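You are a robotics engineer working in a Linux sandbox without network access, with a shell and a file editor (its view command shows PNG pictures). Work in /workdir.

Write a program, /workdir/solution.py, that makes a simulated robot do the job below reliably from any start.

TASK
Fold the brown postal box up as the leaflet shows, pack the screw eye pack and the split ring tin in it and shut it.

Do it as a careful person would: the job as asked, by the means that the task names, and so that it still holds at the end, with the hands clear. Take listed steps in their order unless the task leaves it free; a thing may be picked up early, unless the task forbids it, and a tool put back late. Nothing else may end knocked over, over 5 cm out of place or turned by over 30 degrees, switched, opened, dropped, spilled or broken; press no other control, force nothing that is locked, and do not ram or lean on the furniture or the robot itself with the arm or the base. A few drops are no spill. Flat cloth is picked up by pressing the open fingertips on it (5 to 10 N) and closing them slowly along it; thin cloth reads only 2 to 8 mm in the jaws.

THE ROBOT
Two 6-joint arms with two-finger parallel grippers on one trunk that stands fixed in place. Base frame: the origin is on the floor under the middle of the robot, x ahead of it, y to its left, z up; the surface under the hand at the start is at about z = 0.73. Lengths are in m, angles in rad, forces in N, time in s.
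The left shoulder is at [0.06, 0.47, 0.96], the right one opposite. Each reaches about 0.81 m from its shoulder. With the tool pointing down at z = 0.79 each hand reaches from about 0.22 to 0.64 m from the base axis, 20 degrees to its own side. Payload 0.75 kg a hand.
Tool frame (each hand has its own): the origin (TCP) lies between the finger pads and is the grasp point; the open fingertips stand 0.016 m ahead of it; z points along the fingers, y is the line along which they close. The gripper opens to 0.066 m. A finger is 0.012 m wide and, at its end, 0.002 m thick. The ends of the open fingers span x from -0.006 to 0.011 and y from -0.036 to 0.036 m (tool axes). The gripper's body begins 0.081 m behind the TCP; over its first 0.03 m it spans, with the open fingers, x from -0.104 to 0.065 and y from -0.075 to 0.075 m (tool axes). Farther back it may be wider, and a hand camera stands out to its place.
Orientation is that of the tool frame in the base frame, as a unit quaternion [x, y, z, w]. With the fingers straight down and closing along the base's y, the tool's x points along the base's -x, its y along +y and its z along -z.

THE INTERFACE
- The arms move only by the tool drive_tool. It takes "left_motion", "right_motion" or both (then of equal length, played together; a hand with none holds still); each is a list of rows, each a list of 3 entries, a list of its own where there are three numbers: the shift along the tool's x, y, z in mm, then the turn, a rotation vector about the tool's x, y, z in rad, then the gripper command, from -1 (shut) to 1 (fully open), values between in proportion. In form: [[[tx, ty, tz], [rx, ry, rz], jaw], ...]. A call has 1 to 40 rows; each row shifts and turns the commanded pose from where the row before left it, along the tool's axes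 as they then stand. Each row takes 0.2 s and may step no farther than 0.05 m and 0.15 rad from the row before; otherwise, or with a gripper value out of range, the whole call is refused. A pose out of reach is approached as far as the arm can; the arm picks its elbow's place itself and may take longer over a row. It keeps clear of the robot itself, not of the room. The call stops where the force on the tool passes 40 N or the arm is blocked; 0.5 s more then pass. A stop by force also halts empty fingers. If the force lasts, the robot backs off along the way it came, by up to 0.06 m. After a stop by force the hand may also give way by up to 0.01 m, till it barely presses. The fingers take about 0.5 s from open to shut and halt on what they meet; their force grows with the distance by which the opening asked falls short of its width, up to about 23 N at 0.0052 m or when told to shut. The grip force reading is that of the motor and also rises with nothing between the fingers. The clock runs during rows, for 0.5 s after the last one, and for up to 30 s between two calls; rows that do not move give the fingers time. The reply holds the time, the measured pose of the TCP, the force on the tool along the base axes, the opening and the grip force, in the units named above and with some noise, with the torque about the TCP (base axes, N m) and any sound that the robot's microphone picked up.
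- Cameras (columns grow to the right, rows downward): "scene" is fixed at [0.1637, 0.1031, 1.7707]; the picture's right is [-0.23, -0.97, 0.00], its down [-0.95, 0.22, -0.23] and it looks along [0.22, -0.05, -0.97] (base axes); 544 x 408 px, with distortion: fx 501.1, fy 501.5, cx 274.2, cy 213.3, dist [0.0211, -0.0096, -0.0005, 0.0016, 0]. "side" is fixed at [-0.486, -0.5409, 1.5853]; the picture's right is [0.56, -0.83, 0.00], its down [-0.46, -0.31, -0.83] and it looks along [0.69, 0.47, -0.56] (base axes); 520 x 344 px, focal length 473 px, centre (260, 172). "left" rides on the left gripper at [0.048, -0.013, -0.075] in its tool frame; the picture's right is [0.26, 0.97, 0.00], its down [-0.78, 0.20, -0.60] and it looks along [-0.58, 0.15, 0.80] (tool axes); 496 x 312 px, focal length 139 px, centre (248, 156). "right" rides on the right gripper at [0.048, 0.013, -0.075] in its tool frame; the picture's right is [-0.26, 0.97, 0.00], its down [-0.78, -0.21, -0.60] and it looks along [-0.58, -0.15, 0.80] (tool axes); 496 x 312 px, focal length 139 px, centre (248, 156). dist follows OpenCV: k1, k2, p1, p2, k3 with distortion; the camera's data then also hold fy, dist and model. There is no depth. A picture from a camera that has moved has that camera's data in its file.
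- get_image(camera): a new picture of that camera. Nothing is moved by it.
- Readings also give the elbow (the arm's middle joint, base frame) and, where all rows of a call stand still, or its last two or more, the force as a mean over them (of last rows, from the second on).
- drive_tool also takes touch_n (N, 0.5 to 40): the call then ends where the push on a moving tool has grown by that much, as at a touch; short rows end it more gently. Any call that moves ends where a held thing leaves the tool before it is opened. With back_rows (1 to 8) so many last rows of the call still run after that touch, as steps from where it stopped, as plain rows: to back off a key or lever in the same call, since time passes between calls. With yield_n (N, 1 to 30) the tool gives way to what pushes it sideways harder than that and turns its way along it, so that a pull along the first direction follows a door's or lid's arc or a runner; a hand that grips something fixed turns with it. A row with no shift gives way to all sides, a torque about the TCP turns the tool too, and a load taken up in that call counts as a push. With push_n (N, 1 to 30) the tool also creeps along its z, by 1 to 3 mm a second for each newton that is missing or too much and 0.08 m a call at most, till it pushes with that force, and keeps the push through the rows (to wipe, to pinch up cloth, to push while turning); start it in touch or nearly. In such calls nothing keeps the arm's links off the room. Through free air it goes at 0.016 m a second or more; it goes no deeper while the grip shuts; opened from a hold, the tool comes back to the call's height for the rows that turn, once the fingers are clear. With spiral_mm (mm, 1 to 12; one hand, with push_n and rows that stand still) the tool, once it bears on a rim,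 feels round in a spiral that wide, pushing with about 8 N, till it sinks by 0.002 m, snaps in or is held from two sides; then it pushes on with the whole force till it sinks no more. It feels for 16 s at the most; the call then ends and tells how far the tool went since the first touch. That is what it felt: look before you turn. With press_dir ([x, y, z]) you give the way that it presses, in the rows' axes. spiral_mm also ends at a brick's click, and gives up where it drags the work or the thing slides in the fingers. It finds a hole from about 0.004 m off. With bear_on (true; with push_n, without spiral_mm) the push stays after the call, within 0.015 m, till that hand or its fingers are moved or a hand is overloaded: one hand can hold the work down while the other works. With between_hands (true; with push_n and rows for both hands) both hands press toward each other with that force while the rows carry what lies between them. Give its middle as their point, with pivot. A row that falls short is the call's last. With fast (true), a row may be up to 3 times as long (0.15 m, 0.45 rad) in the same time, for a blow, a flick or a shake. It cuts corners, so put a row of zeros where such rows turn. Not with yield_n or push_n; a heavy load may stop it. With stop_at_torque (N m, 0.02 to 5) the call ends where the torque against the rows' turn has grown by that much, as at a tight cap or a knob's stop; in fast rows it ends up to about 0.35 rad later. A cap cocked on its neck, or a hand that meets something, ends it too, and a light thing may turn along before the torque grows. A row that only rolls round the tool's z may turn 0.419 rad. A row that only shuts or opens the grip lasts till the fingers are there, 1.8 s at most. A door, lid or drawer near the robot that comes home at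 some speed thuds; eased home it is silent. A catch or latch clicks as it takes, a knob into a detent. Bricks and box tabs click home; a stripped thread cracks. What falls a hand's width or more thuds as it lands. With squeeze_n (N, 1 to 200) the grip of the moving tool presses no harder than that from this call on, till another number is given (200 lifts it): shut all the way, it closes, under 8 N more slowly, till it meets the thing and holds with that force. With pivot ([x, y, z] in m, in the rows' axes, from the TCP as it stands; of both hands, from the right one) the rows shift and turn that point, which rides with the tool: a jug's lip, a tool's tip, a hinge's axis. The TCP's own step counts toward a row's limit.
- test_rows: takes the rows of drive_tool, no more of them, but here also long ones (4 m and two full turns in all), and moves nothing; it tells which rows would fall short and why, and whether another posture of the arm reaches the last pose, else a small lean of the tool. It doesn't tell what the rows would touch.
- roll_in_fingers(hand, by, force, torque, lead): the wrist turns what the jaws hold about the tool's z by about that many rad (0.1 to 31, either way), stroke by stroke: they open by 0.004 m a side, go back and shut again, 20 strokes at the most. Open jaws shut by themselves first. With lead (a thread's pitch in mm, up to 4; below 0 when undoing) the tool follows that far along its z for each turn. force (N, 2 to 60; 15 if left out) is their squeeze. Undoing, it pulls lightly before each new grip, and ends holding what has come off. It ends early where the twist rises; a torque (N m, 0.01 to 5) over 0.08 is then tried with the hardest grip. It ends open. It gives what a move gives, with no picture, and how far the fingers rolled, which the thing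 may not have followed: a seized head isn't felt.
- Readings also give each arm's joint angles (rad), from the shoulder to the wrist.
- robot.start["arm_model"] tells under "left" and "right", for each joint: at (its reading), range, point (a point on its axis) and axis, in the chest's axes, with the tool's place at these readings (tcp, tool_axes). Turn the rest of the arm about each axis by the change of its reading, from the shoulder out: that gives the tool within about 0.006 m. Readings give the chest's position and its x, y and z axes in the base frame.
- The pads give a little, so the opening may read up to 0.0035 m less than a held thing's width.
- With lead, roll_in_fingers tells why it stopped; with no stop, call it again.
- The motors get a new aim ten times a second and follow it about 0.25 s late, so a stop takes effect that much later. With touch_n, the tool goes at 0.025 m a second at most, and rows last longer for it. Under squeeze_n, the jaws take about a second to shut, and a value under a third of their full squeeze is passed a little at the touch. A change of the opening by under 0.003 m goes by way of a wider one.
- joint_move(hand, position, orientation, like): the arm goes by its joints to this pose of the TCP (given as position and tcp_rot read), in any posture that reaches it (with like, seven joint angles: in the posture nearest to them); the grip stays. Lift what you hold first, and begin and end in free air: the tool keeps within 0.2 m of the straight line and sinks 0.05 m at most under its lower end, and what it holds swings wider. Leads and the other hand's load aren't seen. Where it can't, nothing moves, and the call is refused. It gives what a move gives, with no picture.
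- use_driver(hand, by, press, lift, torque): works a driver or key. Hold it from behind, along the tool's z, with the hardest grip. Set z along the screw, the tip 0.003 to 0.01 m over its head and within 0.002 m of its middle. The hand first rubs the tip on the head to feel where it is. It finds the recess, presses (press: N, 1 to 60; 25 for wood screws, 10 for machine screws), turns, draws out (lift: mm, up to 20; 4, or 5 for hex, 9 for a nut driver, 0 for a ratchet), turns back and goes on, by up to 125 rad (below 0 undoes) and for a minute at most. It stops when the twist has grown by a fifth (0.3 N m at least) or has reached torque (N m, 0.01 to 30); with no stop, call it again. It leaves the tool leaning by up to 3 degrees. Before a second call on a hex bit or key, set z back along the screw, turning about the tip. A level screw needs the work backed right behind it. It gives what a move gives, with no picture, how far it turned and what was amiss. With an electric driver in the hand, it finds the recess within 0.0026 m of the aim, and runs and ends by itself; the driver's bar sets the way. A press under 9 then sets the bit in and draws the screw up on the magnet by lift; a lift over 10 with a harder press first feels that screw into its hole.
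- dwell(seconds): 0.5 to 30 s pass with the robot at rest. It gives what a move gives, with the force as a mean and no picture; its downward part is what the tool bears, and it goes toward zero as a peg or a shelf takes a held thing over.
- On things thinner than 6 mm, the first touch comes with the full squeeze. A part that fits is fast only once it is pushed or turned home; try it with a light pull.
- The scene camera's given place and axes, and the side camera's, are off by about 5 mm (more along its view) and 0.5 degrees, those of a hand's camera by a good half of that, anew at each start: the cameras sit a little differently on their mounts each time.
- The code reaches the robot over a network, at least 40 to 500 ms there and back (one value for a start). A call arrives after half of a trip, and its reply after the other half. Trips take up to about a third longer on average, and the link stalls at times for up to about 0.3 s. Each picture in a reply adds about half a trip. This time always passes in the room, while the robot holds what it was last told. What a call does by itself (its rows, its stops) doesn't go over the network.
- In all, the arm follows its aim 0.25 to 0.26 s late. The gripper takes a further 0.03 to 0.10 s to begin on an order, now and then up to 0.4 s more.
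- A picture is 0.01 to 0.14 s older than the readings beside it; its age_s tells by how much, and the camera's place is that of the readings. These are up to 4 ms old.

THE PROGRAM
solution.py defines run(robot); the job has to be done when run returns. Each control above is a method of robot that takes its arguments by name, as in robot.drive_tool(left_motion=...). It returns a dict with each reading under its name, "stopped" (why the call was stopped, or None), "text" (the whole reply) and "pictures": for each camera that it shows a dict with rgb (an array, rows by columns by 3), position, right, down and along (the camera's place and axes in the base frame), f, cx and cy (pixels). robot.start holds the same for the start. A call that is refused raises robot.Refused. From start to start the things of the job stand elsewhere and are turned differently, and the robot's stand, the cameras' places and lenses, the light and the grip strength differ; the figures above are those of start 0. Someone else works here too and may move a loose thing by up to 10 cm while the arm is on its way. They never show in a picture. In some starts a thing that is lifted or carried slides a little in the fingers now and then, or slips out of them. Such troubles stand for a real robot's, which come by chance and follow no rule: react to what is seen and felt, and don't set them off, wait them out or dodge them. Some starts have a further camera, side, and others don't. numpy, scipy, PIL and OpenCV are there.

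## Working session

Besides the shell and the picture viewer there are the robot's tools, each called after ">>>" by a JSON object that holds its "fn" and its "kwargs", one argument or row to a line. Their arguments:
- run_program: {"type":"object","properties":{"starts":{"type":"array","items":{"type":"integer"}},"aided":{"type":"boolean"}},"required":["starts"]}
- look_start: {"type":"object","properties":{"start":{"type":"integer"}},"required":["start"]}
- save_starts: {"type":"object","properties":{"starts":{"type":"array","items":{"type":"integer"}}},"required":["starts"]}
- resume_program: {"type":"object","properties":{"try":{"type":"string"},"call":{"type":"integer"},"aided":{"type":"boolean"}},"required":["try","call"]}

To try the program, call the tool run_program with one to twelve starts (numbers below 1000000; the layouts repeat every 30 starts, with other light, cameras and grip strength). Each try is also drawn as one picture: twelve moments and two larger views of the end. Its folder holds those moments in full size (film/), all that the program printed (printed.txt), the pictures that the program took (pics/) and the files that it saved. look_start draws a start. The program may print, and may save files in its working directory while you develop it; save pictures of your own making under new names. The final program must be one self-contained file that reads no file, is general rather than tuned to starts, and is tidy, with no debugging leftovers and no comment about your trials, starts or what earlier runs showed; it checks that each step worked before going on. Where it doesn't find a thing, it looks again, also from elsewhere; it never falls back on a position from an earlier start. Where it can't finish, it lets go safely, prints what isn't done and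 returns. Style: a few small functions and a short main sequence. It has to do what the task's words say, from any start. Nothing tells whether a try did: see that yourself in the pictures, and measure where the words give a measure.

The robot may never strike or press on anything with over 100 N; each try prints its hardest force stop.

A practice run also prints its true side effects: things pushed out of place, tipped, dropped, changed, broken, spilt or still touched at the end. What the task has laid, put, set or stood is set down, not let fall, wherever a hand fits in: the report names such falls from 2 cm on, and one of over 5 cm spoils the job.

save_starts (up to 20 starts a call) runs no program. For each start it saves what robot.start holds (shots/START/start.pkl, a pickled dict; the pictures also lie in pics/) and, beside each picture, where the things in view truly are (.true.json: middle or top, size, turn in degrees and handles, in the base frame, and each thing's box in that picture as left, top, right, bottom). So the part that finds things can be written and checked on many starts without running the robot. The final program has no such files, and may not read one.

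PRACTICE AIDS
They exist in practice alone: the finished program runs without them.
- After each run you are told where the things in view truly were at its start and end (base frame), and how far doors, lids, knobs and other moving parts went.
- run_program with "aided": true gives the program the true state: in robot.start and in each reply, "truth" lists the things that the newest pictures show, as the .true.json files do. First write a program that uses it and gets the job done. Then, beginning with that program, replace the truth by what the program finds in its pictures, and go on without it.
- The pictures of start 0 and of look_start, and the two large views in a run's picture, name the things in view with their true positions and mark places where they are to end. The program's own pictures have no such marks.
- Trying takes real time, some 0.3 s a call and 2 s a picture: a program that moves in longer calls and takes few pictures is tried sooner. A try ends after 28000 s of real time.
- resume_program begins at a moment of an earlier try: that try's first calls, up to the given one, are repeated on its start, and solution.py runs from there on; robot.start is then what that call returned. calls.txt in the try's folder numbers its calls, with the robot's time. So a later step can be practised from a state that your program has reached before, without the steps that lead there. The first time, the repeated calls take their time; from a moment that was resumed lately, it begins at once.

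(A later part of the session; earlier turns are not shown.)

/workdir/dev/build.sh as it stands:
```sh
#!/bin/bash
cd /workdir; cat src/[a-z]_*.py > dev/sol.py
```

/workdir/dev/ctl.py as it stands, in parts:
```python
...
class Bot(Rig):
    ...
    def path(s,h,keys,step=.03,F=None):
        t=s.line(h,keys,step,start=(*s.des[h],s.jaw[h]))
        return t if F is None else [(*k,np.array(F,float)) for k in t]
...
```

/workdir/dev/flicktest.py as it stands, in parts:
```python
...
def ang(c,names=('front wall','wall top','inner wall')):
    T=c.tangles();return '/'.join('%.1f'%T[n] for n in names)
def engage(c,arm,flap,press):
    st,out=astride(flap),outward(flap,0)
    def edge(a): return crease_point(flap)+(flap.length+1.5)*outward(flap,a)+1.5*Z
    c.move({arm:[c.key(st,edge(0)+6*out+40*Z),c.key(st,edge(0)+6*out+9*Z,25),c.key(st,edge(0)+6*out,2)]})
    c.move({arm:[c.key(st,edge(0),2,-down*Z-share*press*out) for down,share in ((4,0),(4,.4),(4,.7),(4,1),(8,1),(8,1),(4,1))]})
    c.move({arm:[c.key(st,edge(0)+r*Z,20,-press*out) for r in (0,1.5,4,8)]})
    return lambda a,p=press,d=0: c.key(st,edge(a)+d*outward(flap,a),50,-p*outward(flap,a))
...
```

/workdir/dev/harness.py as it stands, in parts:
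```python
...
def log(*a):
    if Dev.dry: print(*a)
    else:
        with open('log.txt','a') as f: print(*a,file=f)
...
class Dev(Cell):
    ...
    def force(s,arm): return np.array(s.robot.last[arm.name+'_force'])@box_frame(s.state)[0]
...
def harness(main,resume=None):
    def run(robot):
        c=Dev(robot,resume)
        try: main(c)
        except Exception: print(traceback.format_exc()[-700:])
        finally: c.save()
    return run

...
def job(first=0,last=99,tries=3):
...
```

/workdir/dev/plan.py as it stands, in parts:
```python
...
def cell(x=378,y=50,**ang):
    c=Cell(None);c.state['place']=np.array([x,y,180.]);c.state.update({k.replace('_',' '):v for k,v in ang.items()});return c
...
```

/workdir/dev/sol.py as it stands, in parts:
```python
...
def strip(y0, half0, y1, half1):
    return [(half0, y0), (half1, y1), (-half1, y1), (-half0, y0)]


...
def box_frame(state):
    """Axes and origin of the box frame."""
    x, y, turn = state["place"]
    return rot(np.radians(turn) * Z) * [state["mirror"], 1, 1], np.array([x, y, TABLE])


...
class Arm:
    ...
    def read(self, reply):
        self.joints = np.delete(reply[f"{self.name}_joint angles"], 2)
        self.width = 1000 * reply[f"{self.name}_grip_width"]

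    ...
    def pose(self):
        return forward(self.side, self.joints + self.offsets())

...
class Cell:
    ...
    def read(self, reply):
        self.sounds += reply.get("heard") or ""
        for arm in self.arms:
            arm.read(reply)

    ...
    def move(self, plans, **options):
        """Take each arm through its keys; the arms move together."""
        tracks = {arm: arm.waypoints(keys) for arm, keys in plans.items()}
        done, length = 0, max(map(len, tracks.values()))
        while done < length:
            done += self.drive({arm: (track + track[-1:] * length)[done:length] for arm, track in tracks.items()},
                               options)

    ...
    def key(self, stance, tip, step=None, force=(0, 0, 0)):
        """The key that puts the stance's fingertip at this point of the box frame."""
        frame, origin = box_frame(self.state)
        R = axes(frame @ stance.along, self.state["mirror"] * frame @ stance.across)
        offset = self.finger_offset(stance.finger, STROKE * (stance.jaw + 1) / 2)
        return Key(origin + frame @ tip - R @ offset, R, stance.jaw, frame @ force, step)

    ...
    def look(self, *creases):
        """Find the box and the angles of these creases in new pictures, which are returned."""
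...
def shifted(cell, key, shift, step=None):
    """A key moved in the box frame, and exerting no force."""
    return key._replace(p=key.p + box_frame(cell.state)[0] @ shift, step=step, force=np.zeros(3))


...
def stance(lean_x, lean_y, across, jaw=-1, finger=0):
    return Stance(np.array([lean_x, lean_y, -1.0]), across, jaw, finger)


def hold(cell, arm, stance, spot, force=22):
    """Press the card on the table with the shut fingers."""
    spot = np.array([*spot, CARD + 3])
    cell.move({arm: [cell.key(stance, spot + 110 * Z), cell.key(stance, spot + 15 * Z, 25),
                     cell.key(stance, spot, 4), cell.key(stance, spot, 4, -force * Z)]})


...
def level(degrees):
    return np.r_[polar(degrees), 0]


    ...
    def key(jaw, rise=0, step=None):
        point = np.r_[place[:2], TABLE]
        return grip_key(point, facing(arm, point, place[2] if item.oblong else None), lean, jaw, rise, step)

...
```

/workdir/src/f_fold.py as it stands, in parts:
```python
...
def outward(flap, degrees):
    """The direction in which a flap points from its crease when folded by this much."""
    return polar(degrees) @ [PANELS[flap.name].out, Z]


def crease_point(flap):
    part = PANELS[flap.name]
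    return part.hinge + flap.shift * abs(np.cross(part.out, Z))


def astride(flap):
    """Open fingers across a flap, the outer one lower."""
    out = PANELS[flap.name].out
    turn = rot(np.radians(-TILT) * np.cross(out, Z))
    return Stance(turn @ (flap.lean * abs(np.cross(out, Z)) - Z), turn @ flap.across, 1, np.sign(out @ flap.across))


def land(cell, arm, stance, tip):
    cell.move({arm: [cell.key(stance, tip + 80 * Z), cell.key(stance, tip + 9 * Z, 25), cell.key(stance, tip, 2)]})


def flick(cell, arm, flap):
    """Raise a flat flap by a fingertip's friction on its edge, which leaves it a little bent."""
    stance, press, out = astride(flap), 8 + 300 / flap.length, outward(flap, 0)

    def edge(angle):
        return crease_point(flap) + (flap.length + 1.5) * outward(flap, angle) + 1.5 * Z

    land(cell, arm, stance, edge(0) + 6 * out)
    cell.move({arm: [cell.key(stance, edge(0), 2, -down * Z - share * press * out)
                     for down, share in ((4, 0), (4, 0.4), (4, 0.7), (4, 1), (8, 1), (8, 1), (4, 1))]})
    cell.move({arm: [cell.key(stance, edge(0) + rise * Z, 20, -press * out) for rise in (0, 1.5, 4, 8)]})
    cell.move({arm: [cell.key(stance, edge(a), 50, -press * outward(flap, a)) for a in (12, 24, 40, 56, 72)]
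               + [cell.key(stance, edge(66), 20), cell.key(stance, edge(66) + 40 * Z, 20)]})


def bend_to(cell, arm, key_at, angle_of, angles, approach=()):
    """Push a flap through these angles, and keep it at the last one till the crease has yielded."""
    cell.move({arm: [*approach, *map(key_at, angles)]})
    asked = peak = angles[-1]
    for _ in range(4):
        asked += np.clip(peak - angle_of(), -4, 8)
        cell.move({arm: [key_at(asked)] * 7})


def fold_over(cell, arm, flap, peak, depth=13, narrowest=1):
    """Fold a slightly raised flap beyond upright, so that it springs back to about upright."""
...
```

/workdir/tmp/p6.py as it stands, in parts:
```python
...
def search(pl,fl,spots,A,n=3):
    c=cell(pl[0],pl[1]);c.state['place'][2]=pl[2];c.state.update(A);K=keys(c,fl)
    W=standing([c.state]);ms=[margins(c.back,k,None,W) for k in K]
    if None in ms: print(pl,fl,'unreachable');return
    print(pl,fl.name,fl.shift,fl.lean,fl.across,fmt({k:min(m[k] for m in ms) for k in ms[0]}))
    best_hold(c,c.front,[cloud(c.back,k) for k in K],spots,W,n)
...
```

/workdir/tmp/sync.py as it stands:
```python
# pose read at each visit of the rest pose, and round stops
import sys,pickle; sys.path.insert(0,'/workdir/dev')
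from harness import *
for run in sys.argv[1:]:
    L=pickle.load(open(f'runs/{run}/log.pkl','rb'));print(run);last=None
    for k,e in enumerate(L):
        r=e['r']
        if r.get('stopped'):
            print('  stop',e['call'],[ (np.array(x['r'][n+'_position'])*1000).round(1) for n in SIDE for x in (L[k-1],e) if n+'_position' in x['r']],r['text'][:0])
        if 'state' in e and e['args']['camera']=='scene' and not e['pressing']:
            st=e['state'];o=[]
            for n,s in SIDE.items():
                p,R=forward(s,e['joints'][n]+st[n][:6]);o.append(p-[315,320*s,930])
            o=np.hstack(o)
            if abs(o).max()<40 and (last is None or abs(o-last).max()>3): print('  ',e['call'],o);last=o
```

>>> {"fn": "resume_program", "kwargs": {
  "try": "065_start31",
  "call": 232,
  "aided": true
}}

```text
start 31: the program ran to its end; ended at 570 s after 48 calls; force stops 0; side effects: post box is still touched; picture: runs/066_start31/film.png
truly, at the start (base frame, m): brown postal box middle [0.377, 0.07, 0.731], turned 143.0 degrees; screw eye pack middle [0.389, 0.38, 0.738], turned 12.0 degrees; brown postal box inside top [0.376, 0.068, 0.733], turned 143.0 degrees; split ring tin middle [0.36, -0.341, 0.738], turned 138.0 degrees; brown postal box right front ear middle [0.332, 0.219, 0.731], turned to -0.0 degrees (shut 90.0, open 0.0); brown postal box front wall middle [0.435, 0.147, 0.731], turned to -0.0 degrees (shut 90.0, open 0.0); brown postal box left lid wing middle [0.355, -0.151, 0.731], turned to 0.0 degrees (shut 90.0, open 0.0); brown postal box wall top middle [0.454, 0.173, 0.731], turned to -0.0 degrees (shut 90.0, open 0.0); brown postal box lid middle [0.266, -0.081, 0.731], turned to -0.0 degrees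 (shut 90.0, open 0.0); brown postal box inner wall middle [0.474, 0.199, 0.731], turned to -0.0 degrees (shut 90.0, open 0.0); brown postal box left back ear middle [0.423, -0.08, 0.731], turned to 0.0 degrees (shut 90.0, open 0.0); brown postal box right side middle [0.276, 0.145, 0.731], turned to -0.0 degrees (shut 90.0, open 0.0); brown postal box back wall middle [0.32, -0.008, 0.731], turned to -0.0 degrees (shut 90.0, open 0.0); brown postal box lid flap middle [0.214, -0.15, 0.731], turned to -0.0 degrees (shut 90.0, open 0.0); brown postal box left side middle [0.479, -0.006, 0.731], turned to -0.0 degrees (shut 90.0, open 0.0); brown postal box right back ear middle [0.221, 0.071, 0.731], turned to 0.0 degrees (shut 90.0, open 0.0)
truly, at the end (base frame, m): brown postal box middle [0.392, 0.015, 0.731], turned 176.0 degrees; screw eye pack middle [0.42, 0.48, 0.738], turned 2.0 degrees; brown postal box inside top [0.392, 0.013, 0.733], turned 176.0 degrees; split ring tin middle [0.419, -0.481, 0.738], turned 113.0 degrees; brown postal box inner wall middle [0.402, 0.176, 0.732], turned to -0.5 degrees (shut 90.0, open 0.0); brown postal box back wall middle [0.386, -0.081, 0.731], turned to 0.1 degrees (shut 90.0, open 0.0); brown postal box wall top middle [0.4, 0.144, 0.732], turned to -0.5 degrees (shut 90.0, open 0.0); brown postal box right back ear middle [0.322, -0.046, 0.76], turned to 86.3 degrees (shut 90.0, open 0.0); brown postal box left back ear middle [0.456, -0.055, 0.762], turned to 85.6 degrees (shut 90.0, open 0.0); brown postal box front wall middle [0.398, 0.111, 0.732], turned to 0.9 degrees (shut 90.0, open 0.0); brown postal box right side middle [0.296, 0.021, 0.761], turned to 91.6 degrees (shut 90.0, open 0.0); brown postal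 box left side middle [0.489, 0.009, 0.761], turned to 87.8 degrees (shut 90.0, open 0.0); brown postal box right front ear middle [0.33, 0.083, 0.76], turned to 87.2 degrees (shut 90.0, open 0.0); brown postal box left front ear middle [0.464, 0.076, 0.762], turned to 86.2 degrees (shut 90.0, open 0.0); brown postal box lid middle [0.38, -0.172, 0.732], turned to -0.1 degrees (shut 90.0, open 0.0); brown postal box right lid wing middle [0.267, -0.168, 0.732], turned to 0.2 degrees (shut 90.0, open 0.0)
truly, parts that move: brown postal box right front ear turns from 90 (shut) to 0 (open) degrees: -0 at the start, -70.7 to 153.4 on the way, 87.2 at the end; brown postal box front wall turns from 90 (shut) to 0 (open) degrees: -0 at the start, -0.1 to 9.2 on the way, 0.9 at the end; brown postal box left lid wing turns from 90 (shut) to 0 (open) degrees: 0 at the start, 0 to 0.3 on the way, 0.2 at the end; brown postal box wall top turns from 90 (shut) to 0 (open) degrees: -0 at the start, -0.5 to 12.8 on the way, -0.5 at the end; brown postal box lid turns from 90 (shut) to 0 (open) degrees: -0 at the start, -0.3 to -0 on the way, -0.1 at the end; brown postal box inner wall turns from 90 (shut) to 0 (open) degrees: -0 at the start, -0.5 to 12.4 on the way, -0.5 at the end; brown postal box left back ear turns from 90 (shut) to 0 (open) degrees: 0 at the start, -35 to 154.4 on the way, 85.6 at the end; brown postal box right side turns from 90 (shut) to 0 (open) degrees: -0 at the start, -0 to 158.8 on the way, 91.6 at the end
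7 2.2/2.3/2.1 > 4.8/4.6/4.2 > 4.8/5.2/4.9[ 0. -9. -2.] > 0.5/0.7/0.8
10 3.0/2.4/2.0 > 6.0/6.7/6.2 > 6.1/7.7/7.2[-1. -9. -2.] > -0.0/0.6/0.7
13 2.9/1.6/1.3 > 6.3/8.1/7.6 > 6.5/9.4/8.9[ 1. -8. -3.] > -0.0/0.4/0.6
16 3.1/2.2/1.9 > 9.0/9.0/8.3 > 8.1/9.9/9.4[  3. -10.   5.] > 0.2/0.1/0.3
19 2.6/1.6/1.3 > 9.2/11.6/10.9 > 8.0/12.8/12.4[  6. -14.   5.] > 0.9/-0.5/-0.5
```

```bash
cd /workdir
cat >> dev/flicktest.py <<'E'

WT=Flap("wall top", 0, 64, 190, 0, -Y)
def main2(press=15,arc=(12,18,24,32,40,50,60,72)):
  def main(c):
    arm=c.front
    hold(c, c.back, stance(0, -1.05, level(120)), (0, 35), 26);c.look()
    k=engage(c,arm,WT,press);print(ang(c),c.force(arm).round())
    for a in zip(arc[::2],arc[1::2]):
        c.move({arm:[k(x) for x in a]});print(a,ang(c),c.force(arm).round(),((arm.pose()[0]-k(a[-1],0).p)@box_frame(c.state)[0]).round())
    c.move({arm:[k(66,0),shifted(c,k(66,0),40*Z,20)]});p=c.state['place'];c.look();print('after',ang(c),c.state['place']-p)
  return main
E
cat > solution.py <<'E'
import sys; sys.path.insert(0,'/workdir/dev')
from flicktest import *
run=harness(main2(),('065_start31',7))
E
```

```text
(no output)
```

>>> {"fn": "resume_program", "kwargs": {
  "try": "065_start31",
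  "call": 232,
  "aided": true
}}

```text
start 31: the program ran to its end; ended at 492 s after 13 calls; force stops 0; side effects: post box is still touched; picture: runs/067_start31/film.png
truly, at the start (base frame, m): brown postal box middle [0.377, 0.07, 0.731], turned 143.0 degrees; screw eye pack middle [0.389, 0.38, 0.738], turned 12.0 degrees; brown postal box inside top [0.376, 0.068, 0.733], turned 143.0 degrees; split ring tin middle [0.36, -0.341, 0.738], turned 138.0 degrees; brown postal box right front ear middle [0.332, 0.219, 0.731], turned to -0.0 degrees (shut 90.0, open 0.0); brown postal box front wall middle [0.435, 0.147, 0.731], turned to -0.0 degrees (shut 90.0, open 0.0); brown postal box left lid wing middle [0.355, -0.151, 0.731], turned to 0.0 degrees (shut 90.0, open 0.0); brown postal box wall top middle [0.454, 0.173, 0.731], turned to -0.0 degrees (shut 90.0, open 0.0); brown postal box lid middle [0.266, -0.081, 0.731], turned to -0.0 degrees (shut 90.0, open 0.0); brown postal box inner wall middle [0.474, 0.199, 0.731], turned to -0.0 degrees (shut 90.0, open 0.0); brown postal box left back ear middle [0.423, -0.08, 0.731], turned to 0.0 degrees (shut 90.0, open 0.0); brown postal box right side middle [0.276, 0.145, 0.731], turned to -0.0 degrees (shut 90.0, open 0.0); brown postal box back wall middle [0.32, -0.008, 0.731], turned to -0.0 degrees (shut 90.0, open 0.0); brown postal box lid flap middle [0.214, -0.15, 0.731], turned to -0.0 degrees (shut 90.0, open 0.0); brown postal box left side middle [0.479, -0.006, 0.731], turned to -0.0 degrees (shut 90.0, open 0.0); brown postal box right back ear middle [0.221, 0.071, 0.731], turned to 0.0 degrees (shut 90.0, open 0.0)
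truly, at the end (base frame, m): brown postal box middle [0.39, 0.019, 0.731], turned 178.0 degrees; screw eye pack middle [0.42, 0.48, 0.738], turned 2.0 degrees; brown postal box inside top [0.39, 0.017, 0.733], turned 178.0 degrees; split ring tin middle [0.419, -0.481, 0.738], turned 113.0 degrees; brown postal box back wall middle [0.386, -0.077, 0.731], turned to 0.1 degrees (shut 90.0, open 0.0); brown postal box right back ear middle [0.321, -0.044, 0.76], turned to 86.3 degrees (shut 90.0, open 0.0); brown postal box left back ear middle [0.456, -0.049, 0.762], turned to 85.7 degrees (shut 90.0, open 0.0); brown postal box right side middle [0.294, 0.022, 0.761], turned to 91.7 degrees (shut 90.0, open 0.0); brown postal box left side middle [0.487, 0.016, 0.761], turned to 87.9 degrees (shut 90.0, open 0.0); brown postal box wall top middle [0.394, 0.148, 0.732], turned to -0.2 degrees (shut 90.0, open 0.0); brown postal box front wall middle [0.393, 0.115, 0.732], turned to 0.4 degrees (shut 90.0, open 0.0); brown postal box right front ear middle [0.326, 0.086, 0.76], turned to 87.3 degrees (shut 90.0, open 0.0); brown postal box left front ear middle [0.46, 0.082, 0.762], turned to 86.2 degrees (shut 90.0, open 0.0); brown postal box inner wall middle [0.395, 0.181, 0.732], turned to -0.0 degrees (shut 90.0, open 0.0); brown postal box lid middle [0.383, -0.168, 0.732], turned to -0.1 degrees (shut 90.0, open 0.0); brown postal box right lid wing middle [0.27, -0.167, 0.732], turned to 0.2 degrees (shut 90.0, open 0.0)
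truly, parts that move: brown postal box right front ear turns from 90 (shut) to 0 (open) degrees: -0 at the start, -0 to 87.3 on the way, 87.3 at the end; brown postal box front wall turns from 90 (shut) to 0 (open) degrees: -0 at the start, -0 to 3.4 on the way, 0.4 at the end; brown postal box left lid wing turns from 90 (shut) to 0 (open) degrees: 0 at the start, 0 to 0.2 on the way, 0.2 at the end; brown postal box wall top turns from 90 (shut) to 0 (open) degrees: -0 at the start, -0.2 to 7.3 on the way, -0.2 at the end; brown postal box lid turns from 90 (shut) to 0 (open) degrees: -0 at the start, -0.1 to -0 on the way, -0.1 at the end; brown postal box inner wall turns from 90 (shut) to 0 (open) degrees: -0 at the start, -0 to 7 on the way, -0 at the end; brown postal box left back ear turns from 90 (shut) to 0 (open) degrees: 0 at the start, 0 to 85.7 on the way, 85.7 at the end; brown postal box right side turns from 90 (shut) to 0 (open) degrees: -0 at the start, -0 to 91.7 on the way, 91.7 at the end
2.2/2.5/2.3 [ -4. -11.  -7.]
(12, 18) 3.4/7.3/7.0 [ -3. -12.  -5.] [-1.  3. -1.]
(24, 32) 0.4/-0.2/-0.0 [ 0.  1. -6.] [15. 24. -3.]
(40, 50) 0.4/-0.2/-0.0 [-1. -0. -6.] [12. 14. -7.]
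(60, 72) 0.4/-0.2/-0.0 [ 7. -8.  2.] [  9.   4. -13.]
after 0.4/-0.2/-0.0 [ 1.8 -2.  -0.8]
```

```bash
cd /workdir
python3 - <<'E'
def sub(f,a,b):
    s=open(f).read();assert s.count(a)==1,(f,a,s.count(a));open(f,'w').write(s.replace(a,b))
s=open('src/f_fold.py').read()
a=s.index('def flick(');b=s.index('def bend_to')
s=s[:a]+'''def flick(cell, arm, flap):
    """Raise a flat flap by a fingertip's friction on its edge, which leaves it a little bent.

    A first small lift, eased off again, leaves a gap under the edge that gives the fingertip a better purchase.
    """
    stance, press, out = astride(flap), 8 + 300 / flap.length, outward(flap, 0)

    def edge(angle):
        return crease_point(flap) + (flap.length + 1.5) * outward(flap, angle) + 1.5 * Z

    def engage():
        cell.move({arm: [cell.key(stance, edge(0), 2, -down * Z - share * press * out)
                         for down, share in ((4, 0), (4, 0.4), (4, 0.7), (4, 1), (8, 1), (8, 1), (4, 1))]})
        cell.move({arm: [cell.key(stance, edge(0) + rise * Z, 20, -press * out) for rise in (0, 1.5, 4, 8)]})

    land(cell, arm, stance, edge(0) + 6 * out)
    engage()
    cell.move({arm: [cell.key(stance, edge(0) + rise * Z + gap * out, 20, -share * press * out) for rise, gap, share in (
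        (10, 0, 1), (8, 0, 0.7), (6, 0, 0.45), (4, 0, 0.2), (3, 0, 0), (3, 6, 0), (0, 6, 0))]})
    engage()
    cell.move({arm: [cell.key(stance, edge(a), 50, -press * outward(flap, a)) for a in (12, 24, 40, 56, 72)]
               + [cell.key(stance, edge(66), 20), cell.key(stance, edge(66) + 40 * Z, 20)]})


'''+s[b:]
open('src/f_fold.py','w').write(s)
E
cat > solution.py <<'E'
import sys; sys.path.insert(0,'/workdir/dev')
from harness import *
run=harness(job(7,9,1),('065_start31',7))
E
python3 dev/dry.py 1 | cut -c1-150 | head -5
```

```text
dry ok 172 s
  drag:838/drive:619 left front wall 1; left wall top 1; left inner wall 0
```

>>> {"fn": "resume_program", "kwargs": {
  "try": "065_start31",
  "call": 232,
  "aided": true
}}

```text
start 31: the program ran to its end; ended at 635 s after 87 calls; force stops 0; side effects: none; picture: runs/068_start31/film.png
truly, at the start (base frame, m): brown postal box middle [0.377, 0.07, 0.731], turned 143.0 degrees; screw eye pack middle [0.389, 0.38, 0.738], turned 12.0 degrees; brown postal box inside top [0.376, 0.068, 0.733], turned 143.0 degrees; split ring tin middle [0.36, -0.341, 0.738], turned 138.0 degrees; brown postal box right front ear middle [0.332, 0.219, 0.731], turned to -0.0 degrees (shut 90.0, open 0.0); brown postal box front wall middle [0.435, 0.147, 0.731], turned to -0.0 degrees (shut 90.0, open 0.0); brown postal box left lid wing middle [0.355, -0.151, 0.731], turned to 0.0 degrees (shut 90.0, open 0.0); brown postal box wall top middle [0.454, 0.173, 0.731], turned to -0.0 degrees (shut 90.0, open 0.0); brown postal box lid middle [0.266, -0.081, 0.731], turned to -0.0 degrees (shut 90.0, open 0.0); brown postal box inner wall middle [0.474, 0.199, 0.731], turned to -0.0 degrees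 (shut 90.0, open 0.0); brown postal box left back ear middle [0.423, -0.08, 0.731], turned to 0.0 degrees (shut 90.0, open 0.0); brown postal box right side middle [0.276, 0.145, 0.731], turned to -0.0 degrees (shut 90.0, open 0.0); brown postal box back wall middle [0.32, -0.008, 0.731], turned to -0.0 degrees (shut 90.0, open 0.0); brown postal box lid flap middle [0.214, -0.15, 0.731], turned to -0.0 degrees (shut 90.0, open 0.0); brown postal box left side middle [0.479, -0.006, 0.731], turned to -0.0 degrees (shut 90.0, open 0.0); brown postal box right back ear middle [0.221, 0.071, 0.731], turned to 0.0 degrees (shut 90.0, open 0.0)
truly, at the end (base frame, m): brown postal box middle [0.396, 0.124, 0.732], turned -174.0 degrees; screw eye pack middle [0.42, 0.48, 0.738], turned 2.0 degrees; brown postal box inside top [0.396, 0.123, 0.733], turned -174.0 degrees; split ring tin middle [0.419, -0.481, 0.738], turned 113.0 degrees; brown postal box wall top middle [0.389, 0.188, 0.79], turned to 90.8 degrees (shut 90.0, open 0.0); brown postal box right front ear middle [0.323, 0.18, 0.761], turned to 89.6 degrees (shut 90.0, open 0.0); brown postal box front wall middle [0.389, 0.191, 0.761], turned to 89.5 degrees (shut 90.0, open 0.0); brown postal box inner wall middle [0.39, 0.184, 0.761], turned to 88.5 degrees (shut 90.0, open 0.0); brown postal box left front ear middle [0.456, 0.195, 0.761], turned to 89.6 degrees (shut 90.0, open 0.0); brown postal box right side middle [0.3, 0.114, 0.761], turned to 90.1 degrees (shut 90.0, open 0.0); brown postal box lid flap middle [0.425, -0.148, 0.732], turned to 0.3 degrees (shut 90.0, open 0.0); brown postal box right lid wing middle [0.327, -0.074, 0.753], turned to 96.7 degrees (shut 90.0, open 0.0); brown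 postal box left side middle [0.492, 0.135, 0.761], turned to 89.3 degrees (shut 90.0, open 0.0); brown postal box right back ear middle [0.336, 0.052, 0.761], turned to 85.8 degrees (shut 90.0, open 0.0); brown postal box lid middle [0.416, -0.062, 0.732], turned to -0.0 degrees (shut 90.0, open 0.0); brown postal box left back ear middle [0.47, 0.066, 0.761], turned to 85.1 degrees (shut 90.0, open 0.0)
truly, parts that move: brown postal box right front ear turns from 90 (shut) to 0 (open) degrees: -0 at the start, -0 to 90 on the way, 89.6 at the end; brown postal box front wall turns from 90 (shut) to 0 (open) degrees: -0 at the start, -0 to 90.4 on the way, 89.5 at the end; brown postal box left lid wing turns from 90 (shut) to 0 (open) degrees: 0 at the start, 0 to 0.5 on the way, 0.5 at the end; brown postal box wall top turns from 90 (shut) to 0 (open) degrees: -0 at the start, -0.1 to 98.1 on the way, 90.8 at the end; brown postal box lid turns from 90 (shut) to 0 (open) degrees: -0 at the start, -0.1 to 0.2 on the way, -0 at the end; brown postal box inner wall turns from 90 (shut) to 0 (open) degrees: -0 at the start, -0 to 105 on the way, 88.5 at the end; brown postal box left back ear turns from 90 (shut) to 0 (open) degrees: 0 at the start, 0 to 85.7 on the way, 85.1 at the end; brown postal box right side turns from 90 (shut) to 0 (open) degrees: -0 at the start, -0 to 91.7 on the way, 90.1 at the end
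done
```

```bash
cd /workdir; cut -c1-150 runs/068_start31/log.txt; python3 tmp/tr.py 068_start31 232 260 fw wt iw | head -24; python3 tmp/sync.py 068_start31
```

```text
[7] roll the front wall over
  look 242 [391.  20. 178.] off [ 2.1 -0.7 -0.3] fw=22/25 wt=6
  ! 250 None ['heard: click, click']
  look 260 [391.  19. 178.] off [1.4 0.4 0.2] fw=90/90 wt=80/85 iw=99/95 nfe=90 ffe=90
MARK 8 call 260 t 529
[8] lock the front wall's tabs
  look 267 [390.  23. 178.] off [0.8 1.2 0.1] wt=91 iw=88
MARK 9 call 267 t 543
[9] fold up the near wing
  look 280 [411. 109. 179.] off [1.3 0.2 0.4] 
  look 293 [411. 121. 179.] off [ 1.9 -0.5 -0.3] 
  look 303 [396. 124. 186.] off [ 1.4 -0.2  0.6] nearwing=13/13
  look 319 [398. 125. 186.] off [1.6 0.5 0.1] nearwing=97/96
MARK 10 call 319 t 634
END bw=-0 fbe=85 ffe=90 fs=89 farwing=0 flap=0 fw=90 iw=88 lid=-0 nbe=86 nfe=90 ns=90 nearwing=97 wt=91
233  B35 [-1 35  5] w0 [ 3  3 27] fw=0.0 wt=-0.1 iw=-99.0  
234  F13 [   0 -163    7] w66 [-0 -0  3] fw=0.0 wt=-0.1 iw=0.0  
235  F9 [   2 -156    4] w66 [  8 -16   5] fw=-0.0 wt=-0.1 iw=0.0  
236  F4 [   2 -156   13] w66 [-3 -7 -7] fw=2.2 wt=2.0 iw=1.8  
237  F7 [  -1 -164    9] w66 [-1  2  3] fw=0.8 wt=1.2 iw=1.2  
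238  F9 [   2 -156    4] w66 [  6 -13   2] fw=0.2 wt=0.7 iw=0.8  
239  F4 [   2 -156   15] w66 [-1 -8 -7] fw=3.4 wt=2.8 iw=2.4  
240  F10 [ -1 -84 161] w66 [-1  1 -5] fw=22.3 wt=5.5 iw=0.3  
243  F12 [  -4 -201   41] w15 [ 7 -2  5] fw=22.3 wt=5.5 iw=0.3  
244  F26 [ -1 -51  22] w33 [-3  0  8] fw=90.4 wt=98.1 iw=49.1  
245  F2 [  1 -52  17] w32 [-0 -4  8] fw=90.4 wt=98.0 iw=53.8  
246  F2 [  5 -50  11] w36 [ 3 -9 10] fw=90.2 wt=97.2 iw=54.3  
247  F7 [  4 -57  13] w20 [-1 -1 -9] fw=89.0 wt=83.1 iw=83.5  
248  F6 [  4 -60  14] w14 [ 12 -15   3] fw=89.5 wt=72.4 iw=100.6  
249  F6 [  2 -62  16] w9 [ 10 -13   3] fw=90.0 wt=75.3 iw=105.0  
250  F7 [  3 -62  14] w9 [ 6 -7  7] fw=89.9 wt=80.0 iw=100.4 click, click 
251  F6 [  2 -59  16] w23 [-4  2 -5] fw=89.6 wt=79.9 iw=99.3  
252  F7 [  2 -62 123] w31 [-1  1 -5] fw=89.6 wt=79.9 iw=99.3  
253  B11 [  1  33 130] w0 [-2 -2 -6] fw=89.6 wt=79.9 iw=99.2  
254  B22 [ 64 337 183] w66 [-7 -5  0] fw=89.6 wt=79.9 iw=99.2  
255  fw=89.6 wt=79.9 iw=99.2  
256  F8 [  83 -293  185] w66 [-5  4  0] fw=89.6 wt=79.9 iw=99.2  
257  fw=89.6 wt=79.9 iw=99.2  
068_start31
   258 [ 0.8  1.5 -0.9 -0.2 -3.  -1.7]
```

```bash
cd /workdir; cat dev/build.sh; dev/build.sh; cp dev/sol.py solution.py
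```

```text
#!/bin/bash
cd /workdir; cat src/[a-z]_*.py > dev/sol.py
```

>>> {"fn": "run_program", "kwargs": {
  "starts": [66,74]
}}

```text
start 66: the program ran to its end; ended at 1206 s after 508 calls; force stops 0; side effects: none; picture: runs/069_start66/film.png
truly, at the start (base frame, m): brown postal box middle [0.445, 0.043, 0.731], turned -177.0 degrees; screw eye pack middle [0.575, 0.325, 0.738], turned 117.0 degrees; brown postal box inside top [0.445, 0.041, 0.733], turned -177.0 degrees; split ring tin middle [0.596, -0.471, 0.738], turned -129.0 degrees; brown postal box wall top middle [0.437, 0.172, 0.731], turned to -0.0 degrees (shut 90.0, open 0.0); brown postal box inner wall middle [0.436, 0.204, 0.731], turned to -0.0 degrees (shut 90.0, open 0.0); brown postal box front wall middle [0.439, 0.139, 0.731], turned to -0.0 degrees (shut 90.0, open 0.0); brown postal box right front ear middle [0.314, 0.128, 0.731], turned to -0.0 degrees (shut 90.0, open 0.0); brown postal box right lid wing middle [0.343, -0.154, 0.731], turned to 0.0 degrees (shut 90.0, open 0.0); brown postal box right back ear middle [0.325, -0.057, 0.731], turned to 0.0 degrees (shut 90.0, open 0.0); brown postal box right side middle [0.319, 0.035, 0.731], turned to -0.0 degrees (shut 90.0, open 0.0); brown postal box lid middle [0.457, -0.144, 0.731], turned to -0.0 degrees (shut 90.0, open 0.0); brown postal box back wall middle [0.451, -0.053, 0.731], turned to -0.0 degrees (shut 90.0, open 0.0); brown postal box left front ear middle [0.565, 0.143, 0.731], turned to -0.0 degrees (shut 90.0, open 0.0); brown postal box lid flap middle [0.462, -0.23, 0.731], turned to -0.0 degrees (shut 90.0, open 0.0); brown postal box left side middle [0.571, 0.05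, 0.731], turned to -0.0 degrees (shut 90.0, open 0.0)
truly, at the end (base frame, m): brown postal box middle [0.367, 0.011, 0.731], turned -178.0 degrees; screw eye pack middle [0.399, 0.005, 0.741], turned 91.0 degrees; brown postal box inside top [0.367, 0.009, 0.733], turned -178.0 degrees; split ring tin middle [0.334, 0.006, 0.741], turned -37.0 degrees; brown postal box wall top middle [0.364, 0.074, 0.79], turned to 91.1 degrees (shut 90.0, open 0.0); brown postal box front wall middle [0.364, 0.078, 0.761], turned to 89.5 degrees (shut 90.0, open 0.0); brown postal box inner wall middle [0.364, 0.07, 0.761], turned to 88.2 degrees (shut 90.0, open 0.0); brown postal box right back ear middle [0.302, -0.055, 0.761], turned to 89.5 degrees (shut 90.0, open 0.0); brown postal box lid flap middle [0.364, 0.066, 0.759], turned to 84.8 degrees (shut 90.0, open 0.0); brown postal box back wall middle [0.37, -0.057, 0.761], turned to 88.0 degrees (shut 90.0, open 0.0); brown postal box left front ear middle [0.43, 0.077, 0.76], turned to 89.6 degrees (shut 90.0, open 0.0); brown postal box left back ear middle [0.436, -0.05, 0.76], turned to 89.5 degrees (shut 90.0, open 0.0); brown postal box lid middle [0.367, 0.004, 0.787], turned to 95.0 degrees (shut 90.0, open 0.0); brown postal box right side middle [0.27, 0.007, 0.761], turned to 89.9 degrees (shut 90.0, open 0.0); brown postal box right lid wing middle [0.277, 0.002, 0.766], turned to 95.8 degrees (shut 90.0, open 0.0); brown postal box left side middle [0.463, 0.015, 0.761], turned to 91.0 degrees (shut 90.0, open 0.0)
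truly, parts that move: brown postal box wall top turns from 90 (shut) to 0 (open) degrees: -0 at the start, -0.1 to 98.1 on the way, 91.1 at the end; brown postal box inner wall turns from 90 (shut) to 0 (open) degrees: -0 at the start, -0 to 100.2 on the way, 88.2 at the end; brown postal box front wall turns from 90 (shut) to 0 (open) degrees: -0 at the start, -0.1 to 90.4 on the way, 89.5 at the end; brown postal box right front ear turns from 90 (shut) to 0 (open) degrees: -0 at the start, -69.8 to 155 on the way, 89.6 at the end; brown postal box right lid wing turns from 90 (shut) to 0 (open) degrees: 0 at the start, 0 to 166.2 on the way, 95.8 at the end; brown postal box right back ear turns from 90 (shut) to 0 (open) degrees: 0 at the start, -69.8 to 156.3 on the way, 89.5 at the end; brown postal box right side turns from 90 (shut) to 0 (open) degrees: -0 at the start, -0 to 158.5 on the way, 89.9 at the end; brown postal box lid turns from 90 (shut) to 0 (open) degrees: -0 at the start, -0.3 to 95 on the way, 95 at the end
The box is folded up, packed and shut.

start 74: the program ran to its end; ended at 1162 s after 487 calls; force stops 1, the hardest at 48 N; side effects: none; picture: runs/069_start74/film.png
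truly, at the start (base frame, m): brown postal box middle [0.314, -0.06, 0.731], turned -30.0 degrees; screw eye pack middle [0.464, 0.271, 0.738], turned -25.0 degrees; brown postal box inside top [0.315, -0.059, 0.733], turned -30.0 degrees; split ring tin middle [0.422, -0.434, 0.738], turned 95.0 degrees; brown postal box lid middle [0.409, 0.101, 0.731], turned to -0.0 degrees (shut 90.0, open 0.0); brown postal box lid flap middle [0.453, 0.176, 0.731], turned to -0.0 degrees (shut 90.0, open 0.0); brown postal box left lid wing middle [0.313, 0.162, 0.731], turned to 0.0 degrees (shut 90.0, open 0.0); brown postal box back wall middle [0.363, 0.023, 0.731], turned to -0.0 degrees (shut 90.0, open 0.0); brown postal box right lid wing middle [0.509, 0.047, 0.731], turned to 0.0 degrees (shut 90.0, open 0.0); brown postal box left back ear middle [0.253, 0.084, 0.731], turned to 0.0 degrees (shut 90.0, open 0.0); brown postal box right back ear middle [0.47, -0.044, 0.731], turned to 0.0 degrees (shut 90.0, open 0.0); brown postal box right front ear middle [0.376, -0.204, 0.731], turned to -0.0 degrees (shut 90.0, open 0.0); brown postal box right side middle [0.423, -0.124, 0.731], turned to -0.0 degrees (shut 90.0, open 0.0); brown postal box left side middle [0.206, 0.004, 0.731], turned to -0.0 degrees (shut 90.0, open 0.0); brown postal box front wall middle [0.266, -0.143, 0.731], turned to -0.0 degrees (shut 90.0, open 0.0); brown postal box wall top middle [0.249, -0.171, 0.731], turned to 0.0 degrees (shut 90.0, open 0.0)
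truly, at the end (base frame, m): brown postal box middle [0.363, -0.004, 0.731], turned -1.0 degrees; screw eye pack middle [0.395, 0.004, 0.741], turned -93.0 degrees; brown postal box inside top [0.363, -0.002, 0.733], turned -1.0 degrees; split ring tin middle [0.33, -0.004, 0.741], turned 177.0 degrees; brown postal box wall top middle [0.362, -0.068, 0.791], turned to 88.3 degrees (shut 90.0, open 0.0); brown postal box front wall middle [0.362, -0.071, 0.761], turned to 89.5 degrees (shut 90.0, open 0.0); brown postal box left front ear middle [0.295, -0.066, 0.76], turned to 89.6 degrees (shut 90.0, open 0.0); brown postal box inner wall middle [0.362, -0.064, 0.762], turned to 91.0 degrees (shut 90.0, open 0.0); brown postal box left back ear middle [0.298, 0.061, 0.76], turned to 89.5 degrees (shut 90.0, open 0.0); brown postal box back wall middle [0.364, 0.064, 0.761], turned to 88.0 degrees (shut 90.0, open 0.0); brown postal box lid flap middle [0.362, -0.059, 0.759], turned to 84.8 degrees (shut 90.0, open 0.0); brown postal box right front ear middle [0.429, -0.069, 0.761], turned to 89.6 degrees (shut 90.0, open 0.0); brown postal box right back ear middle [0.431, 0.058, 0.761], turned to 89.5 degrees (shut 90.0, open 0.0); brown postal box lid middle [0.363, 0.003, 0.787], turned to 95.0 degrees (shut 90.0, open 0.0); brown postal box left lid wing middle [0.273, 0.003, 0.765], turned to 95.7 degrees (shut 90.0, open 0.0); brown postal box left side middle [0.267, -0.002, 0.761], turned to 91.1 degrees (shut 90.0, open 0.0)
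truly, parts that move: brown postal box lid turns from 90 (shut) to 0 (open) degrees: -0 at the start, -0.3 to 95 on the way, 95 at the end; brown postal box lid flap turns from 90 (shut) to 0 (open) degrees: -0 at the start, -0 to 113.3 on the way, 84.8 at the end; brown postal box left lid wing turns from 90 (shut) to 0 (open) degrees: 0 at the start, 0 to 165.3 on the way, 95.7 at the end; brown postal box back wall turns from 90 (shut) to 0 (open) degrees: -0 at the start, -0.2 to 90.4 on the way, 88 at the end; brown postal box right lid wing turns from 90 (shut) to 0 (open) degrees: 0 at the start, 0 to 164.3 on the way, 95.9 at the end; brown postal box left back ear turns from 90 (shut) to 0 (open) degrees: 0 at the start, -70.1 to 155.7 on the way, 89.5 at the end; brown postal box right back ear turns from 90 (shut) to 0 (open) degrees: 0 at the start, -31.7 to 151.2 on the way, 89.5 at the end; brown postal box right front ear turns from 90 (shut) to 0 (open) degrees: -0 at the start, -31.7 to 151.5 on the way, 89.6 at the end
Trying to fold in the front ears: stopped in row 19 (right hand): the force on the tool passed its limit at 48 N (the readings are from after the stop); the commanded pose is now the measured one.
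The box is folded up, packed and shut.
```

View /workdir/runs/069_start66/film.png

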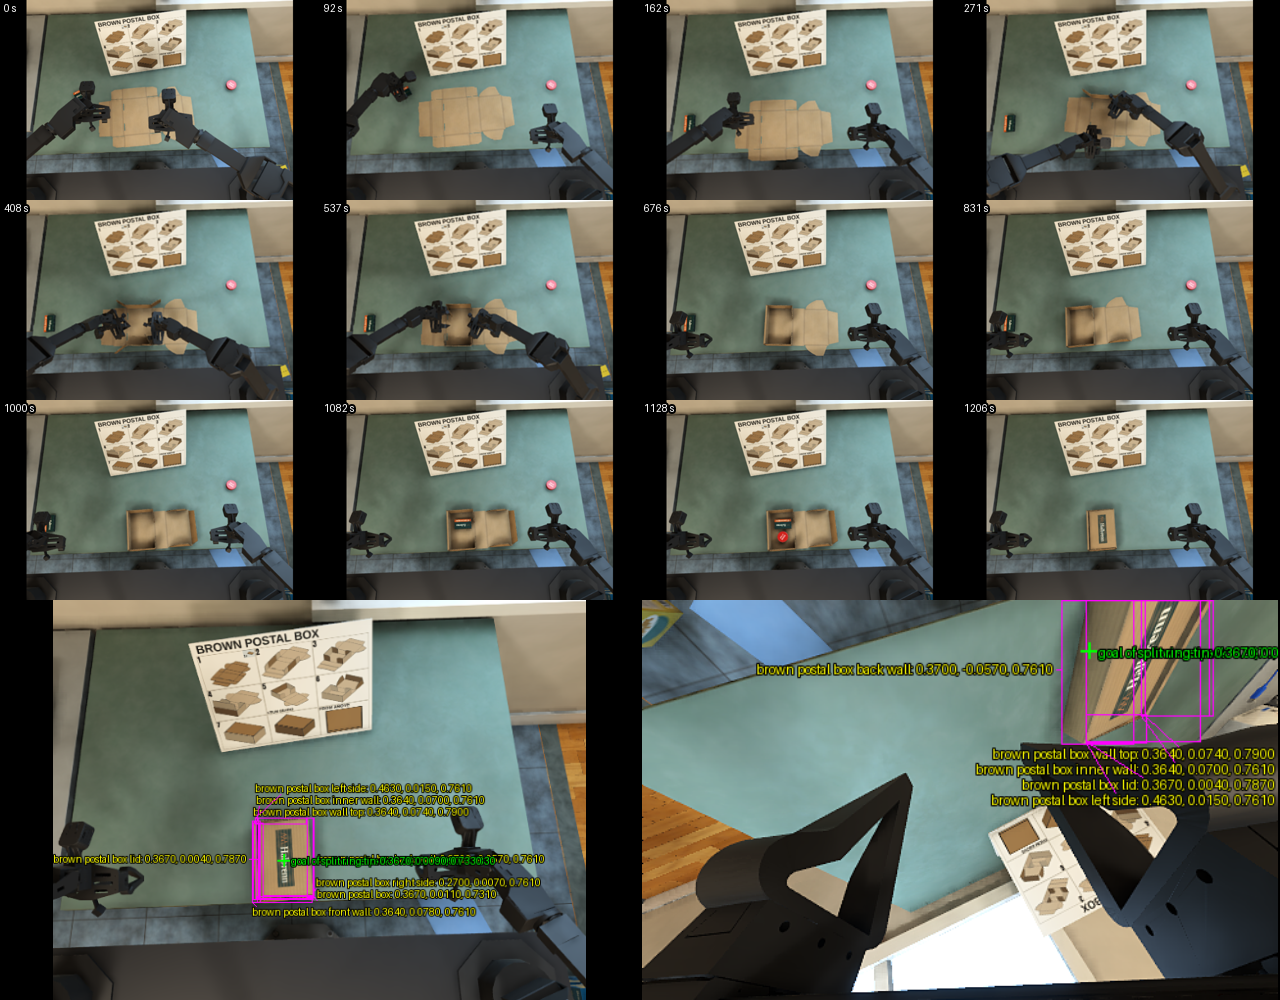

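```bash
cd /workdir; cp solution.py dev/sol_069.py
grep -n -B6 -A3 -i 'stop' runs/069_start74/calls.txt | cut -c1-220 | head -40; ls runs/069_start74/pics | wc -l; ls runs/069_start74/pics | head -12
```

```text
250
000_left.json
000_left.png
000_right.json
000_right.png
000_scene.json
000_scene.png
000_side.json
000_side.png
003_scene.json
003_scene.png
005_left.json
005_left.png
```

```bash
cd /workdir; cat > solution.py <<'E'
import sys; sys.path.insert(0,'/workdir/dev')
from harness import *
run=harness(job())
E
cat > tmp/sum.py <<'E'
# one block per start: drags, flick results, troubles
import sys,re,glob
for d in sorted(glob.glob(f'runs/{sys.argv[1]}_start*'),key=lambda d:int(d.split('start')[1])):
    out=[];t=0
    for l in open(d+'/log.txt'):
        if l.startswith('['): out.append(' '+l.split()[0])
        elif 'TROUBLE' in l: out.append(' <'+l[10:60].strip()+'>')
        elif l.startswith('  !') and 'click' not in l: out.append(' !'+l.split()[1]+('h' if 'held' in l else l[8:70]))
        elif 'look FAILED' in l: out.append(' LOST')
        elif l.startswith('  look'):
            m=re.findall(r'(\w+)=(-?\d+)/(-?\d+)',l);off=[float(v) for v in re.search(r'off \[(.*?)\]',l)[1].split()]
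            out.append((' '+','.join(a if abs(int(a)-int(b))<7 else f'{a}/{b}' for _,a,b in m) if m else '.')+('' if max(map(abs,off[:2]))<7 and abs(off[2])<2.5 else f'(off{off})')+('T' if 'TILT' in l else ''))
        elif l.startswith('MARK'): t=l.split()[-1]
        elif l.startswith('END'): out.append(' END '+' '.join(re.findall(r'(?:lid|flap|bw)=\d+',l)))
    print(d.split('start')[1]+':',t+'s',''.join(out))
E
```

```text
(no output)
```

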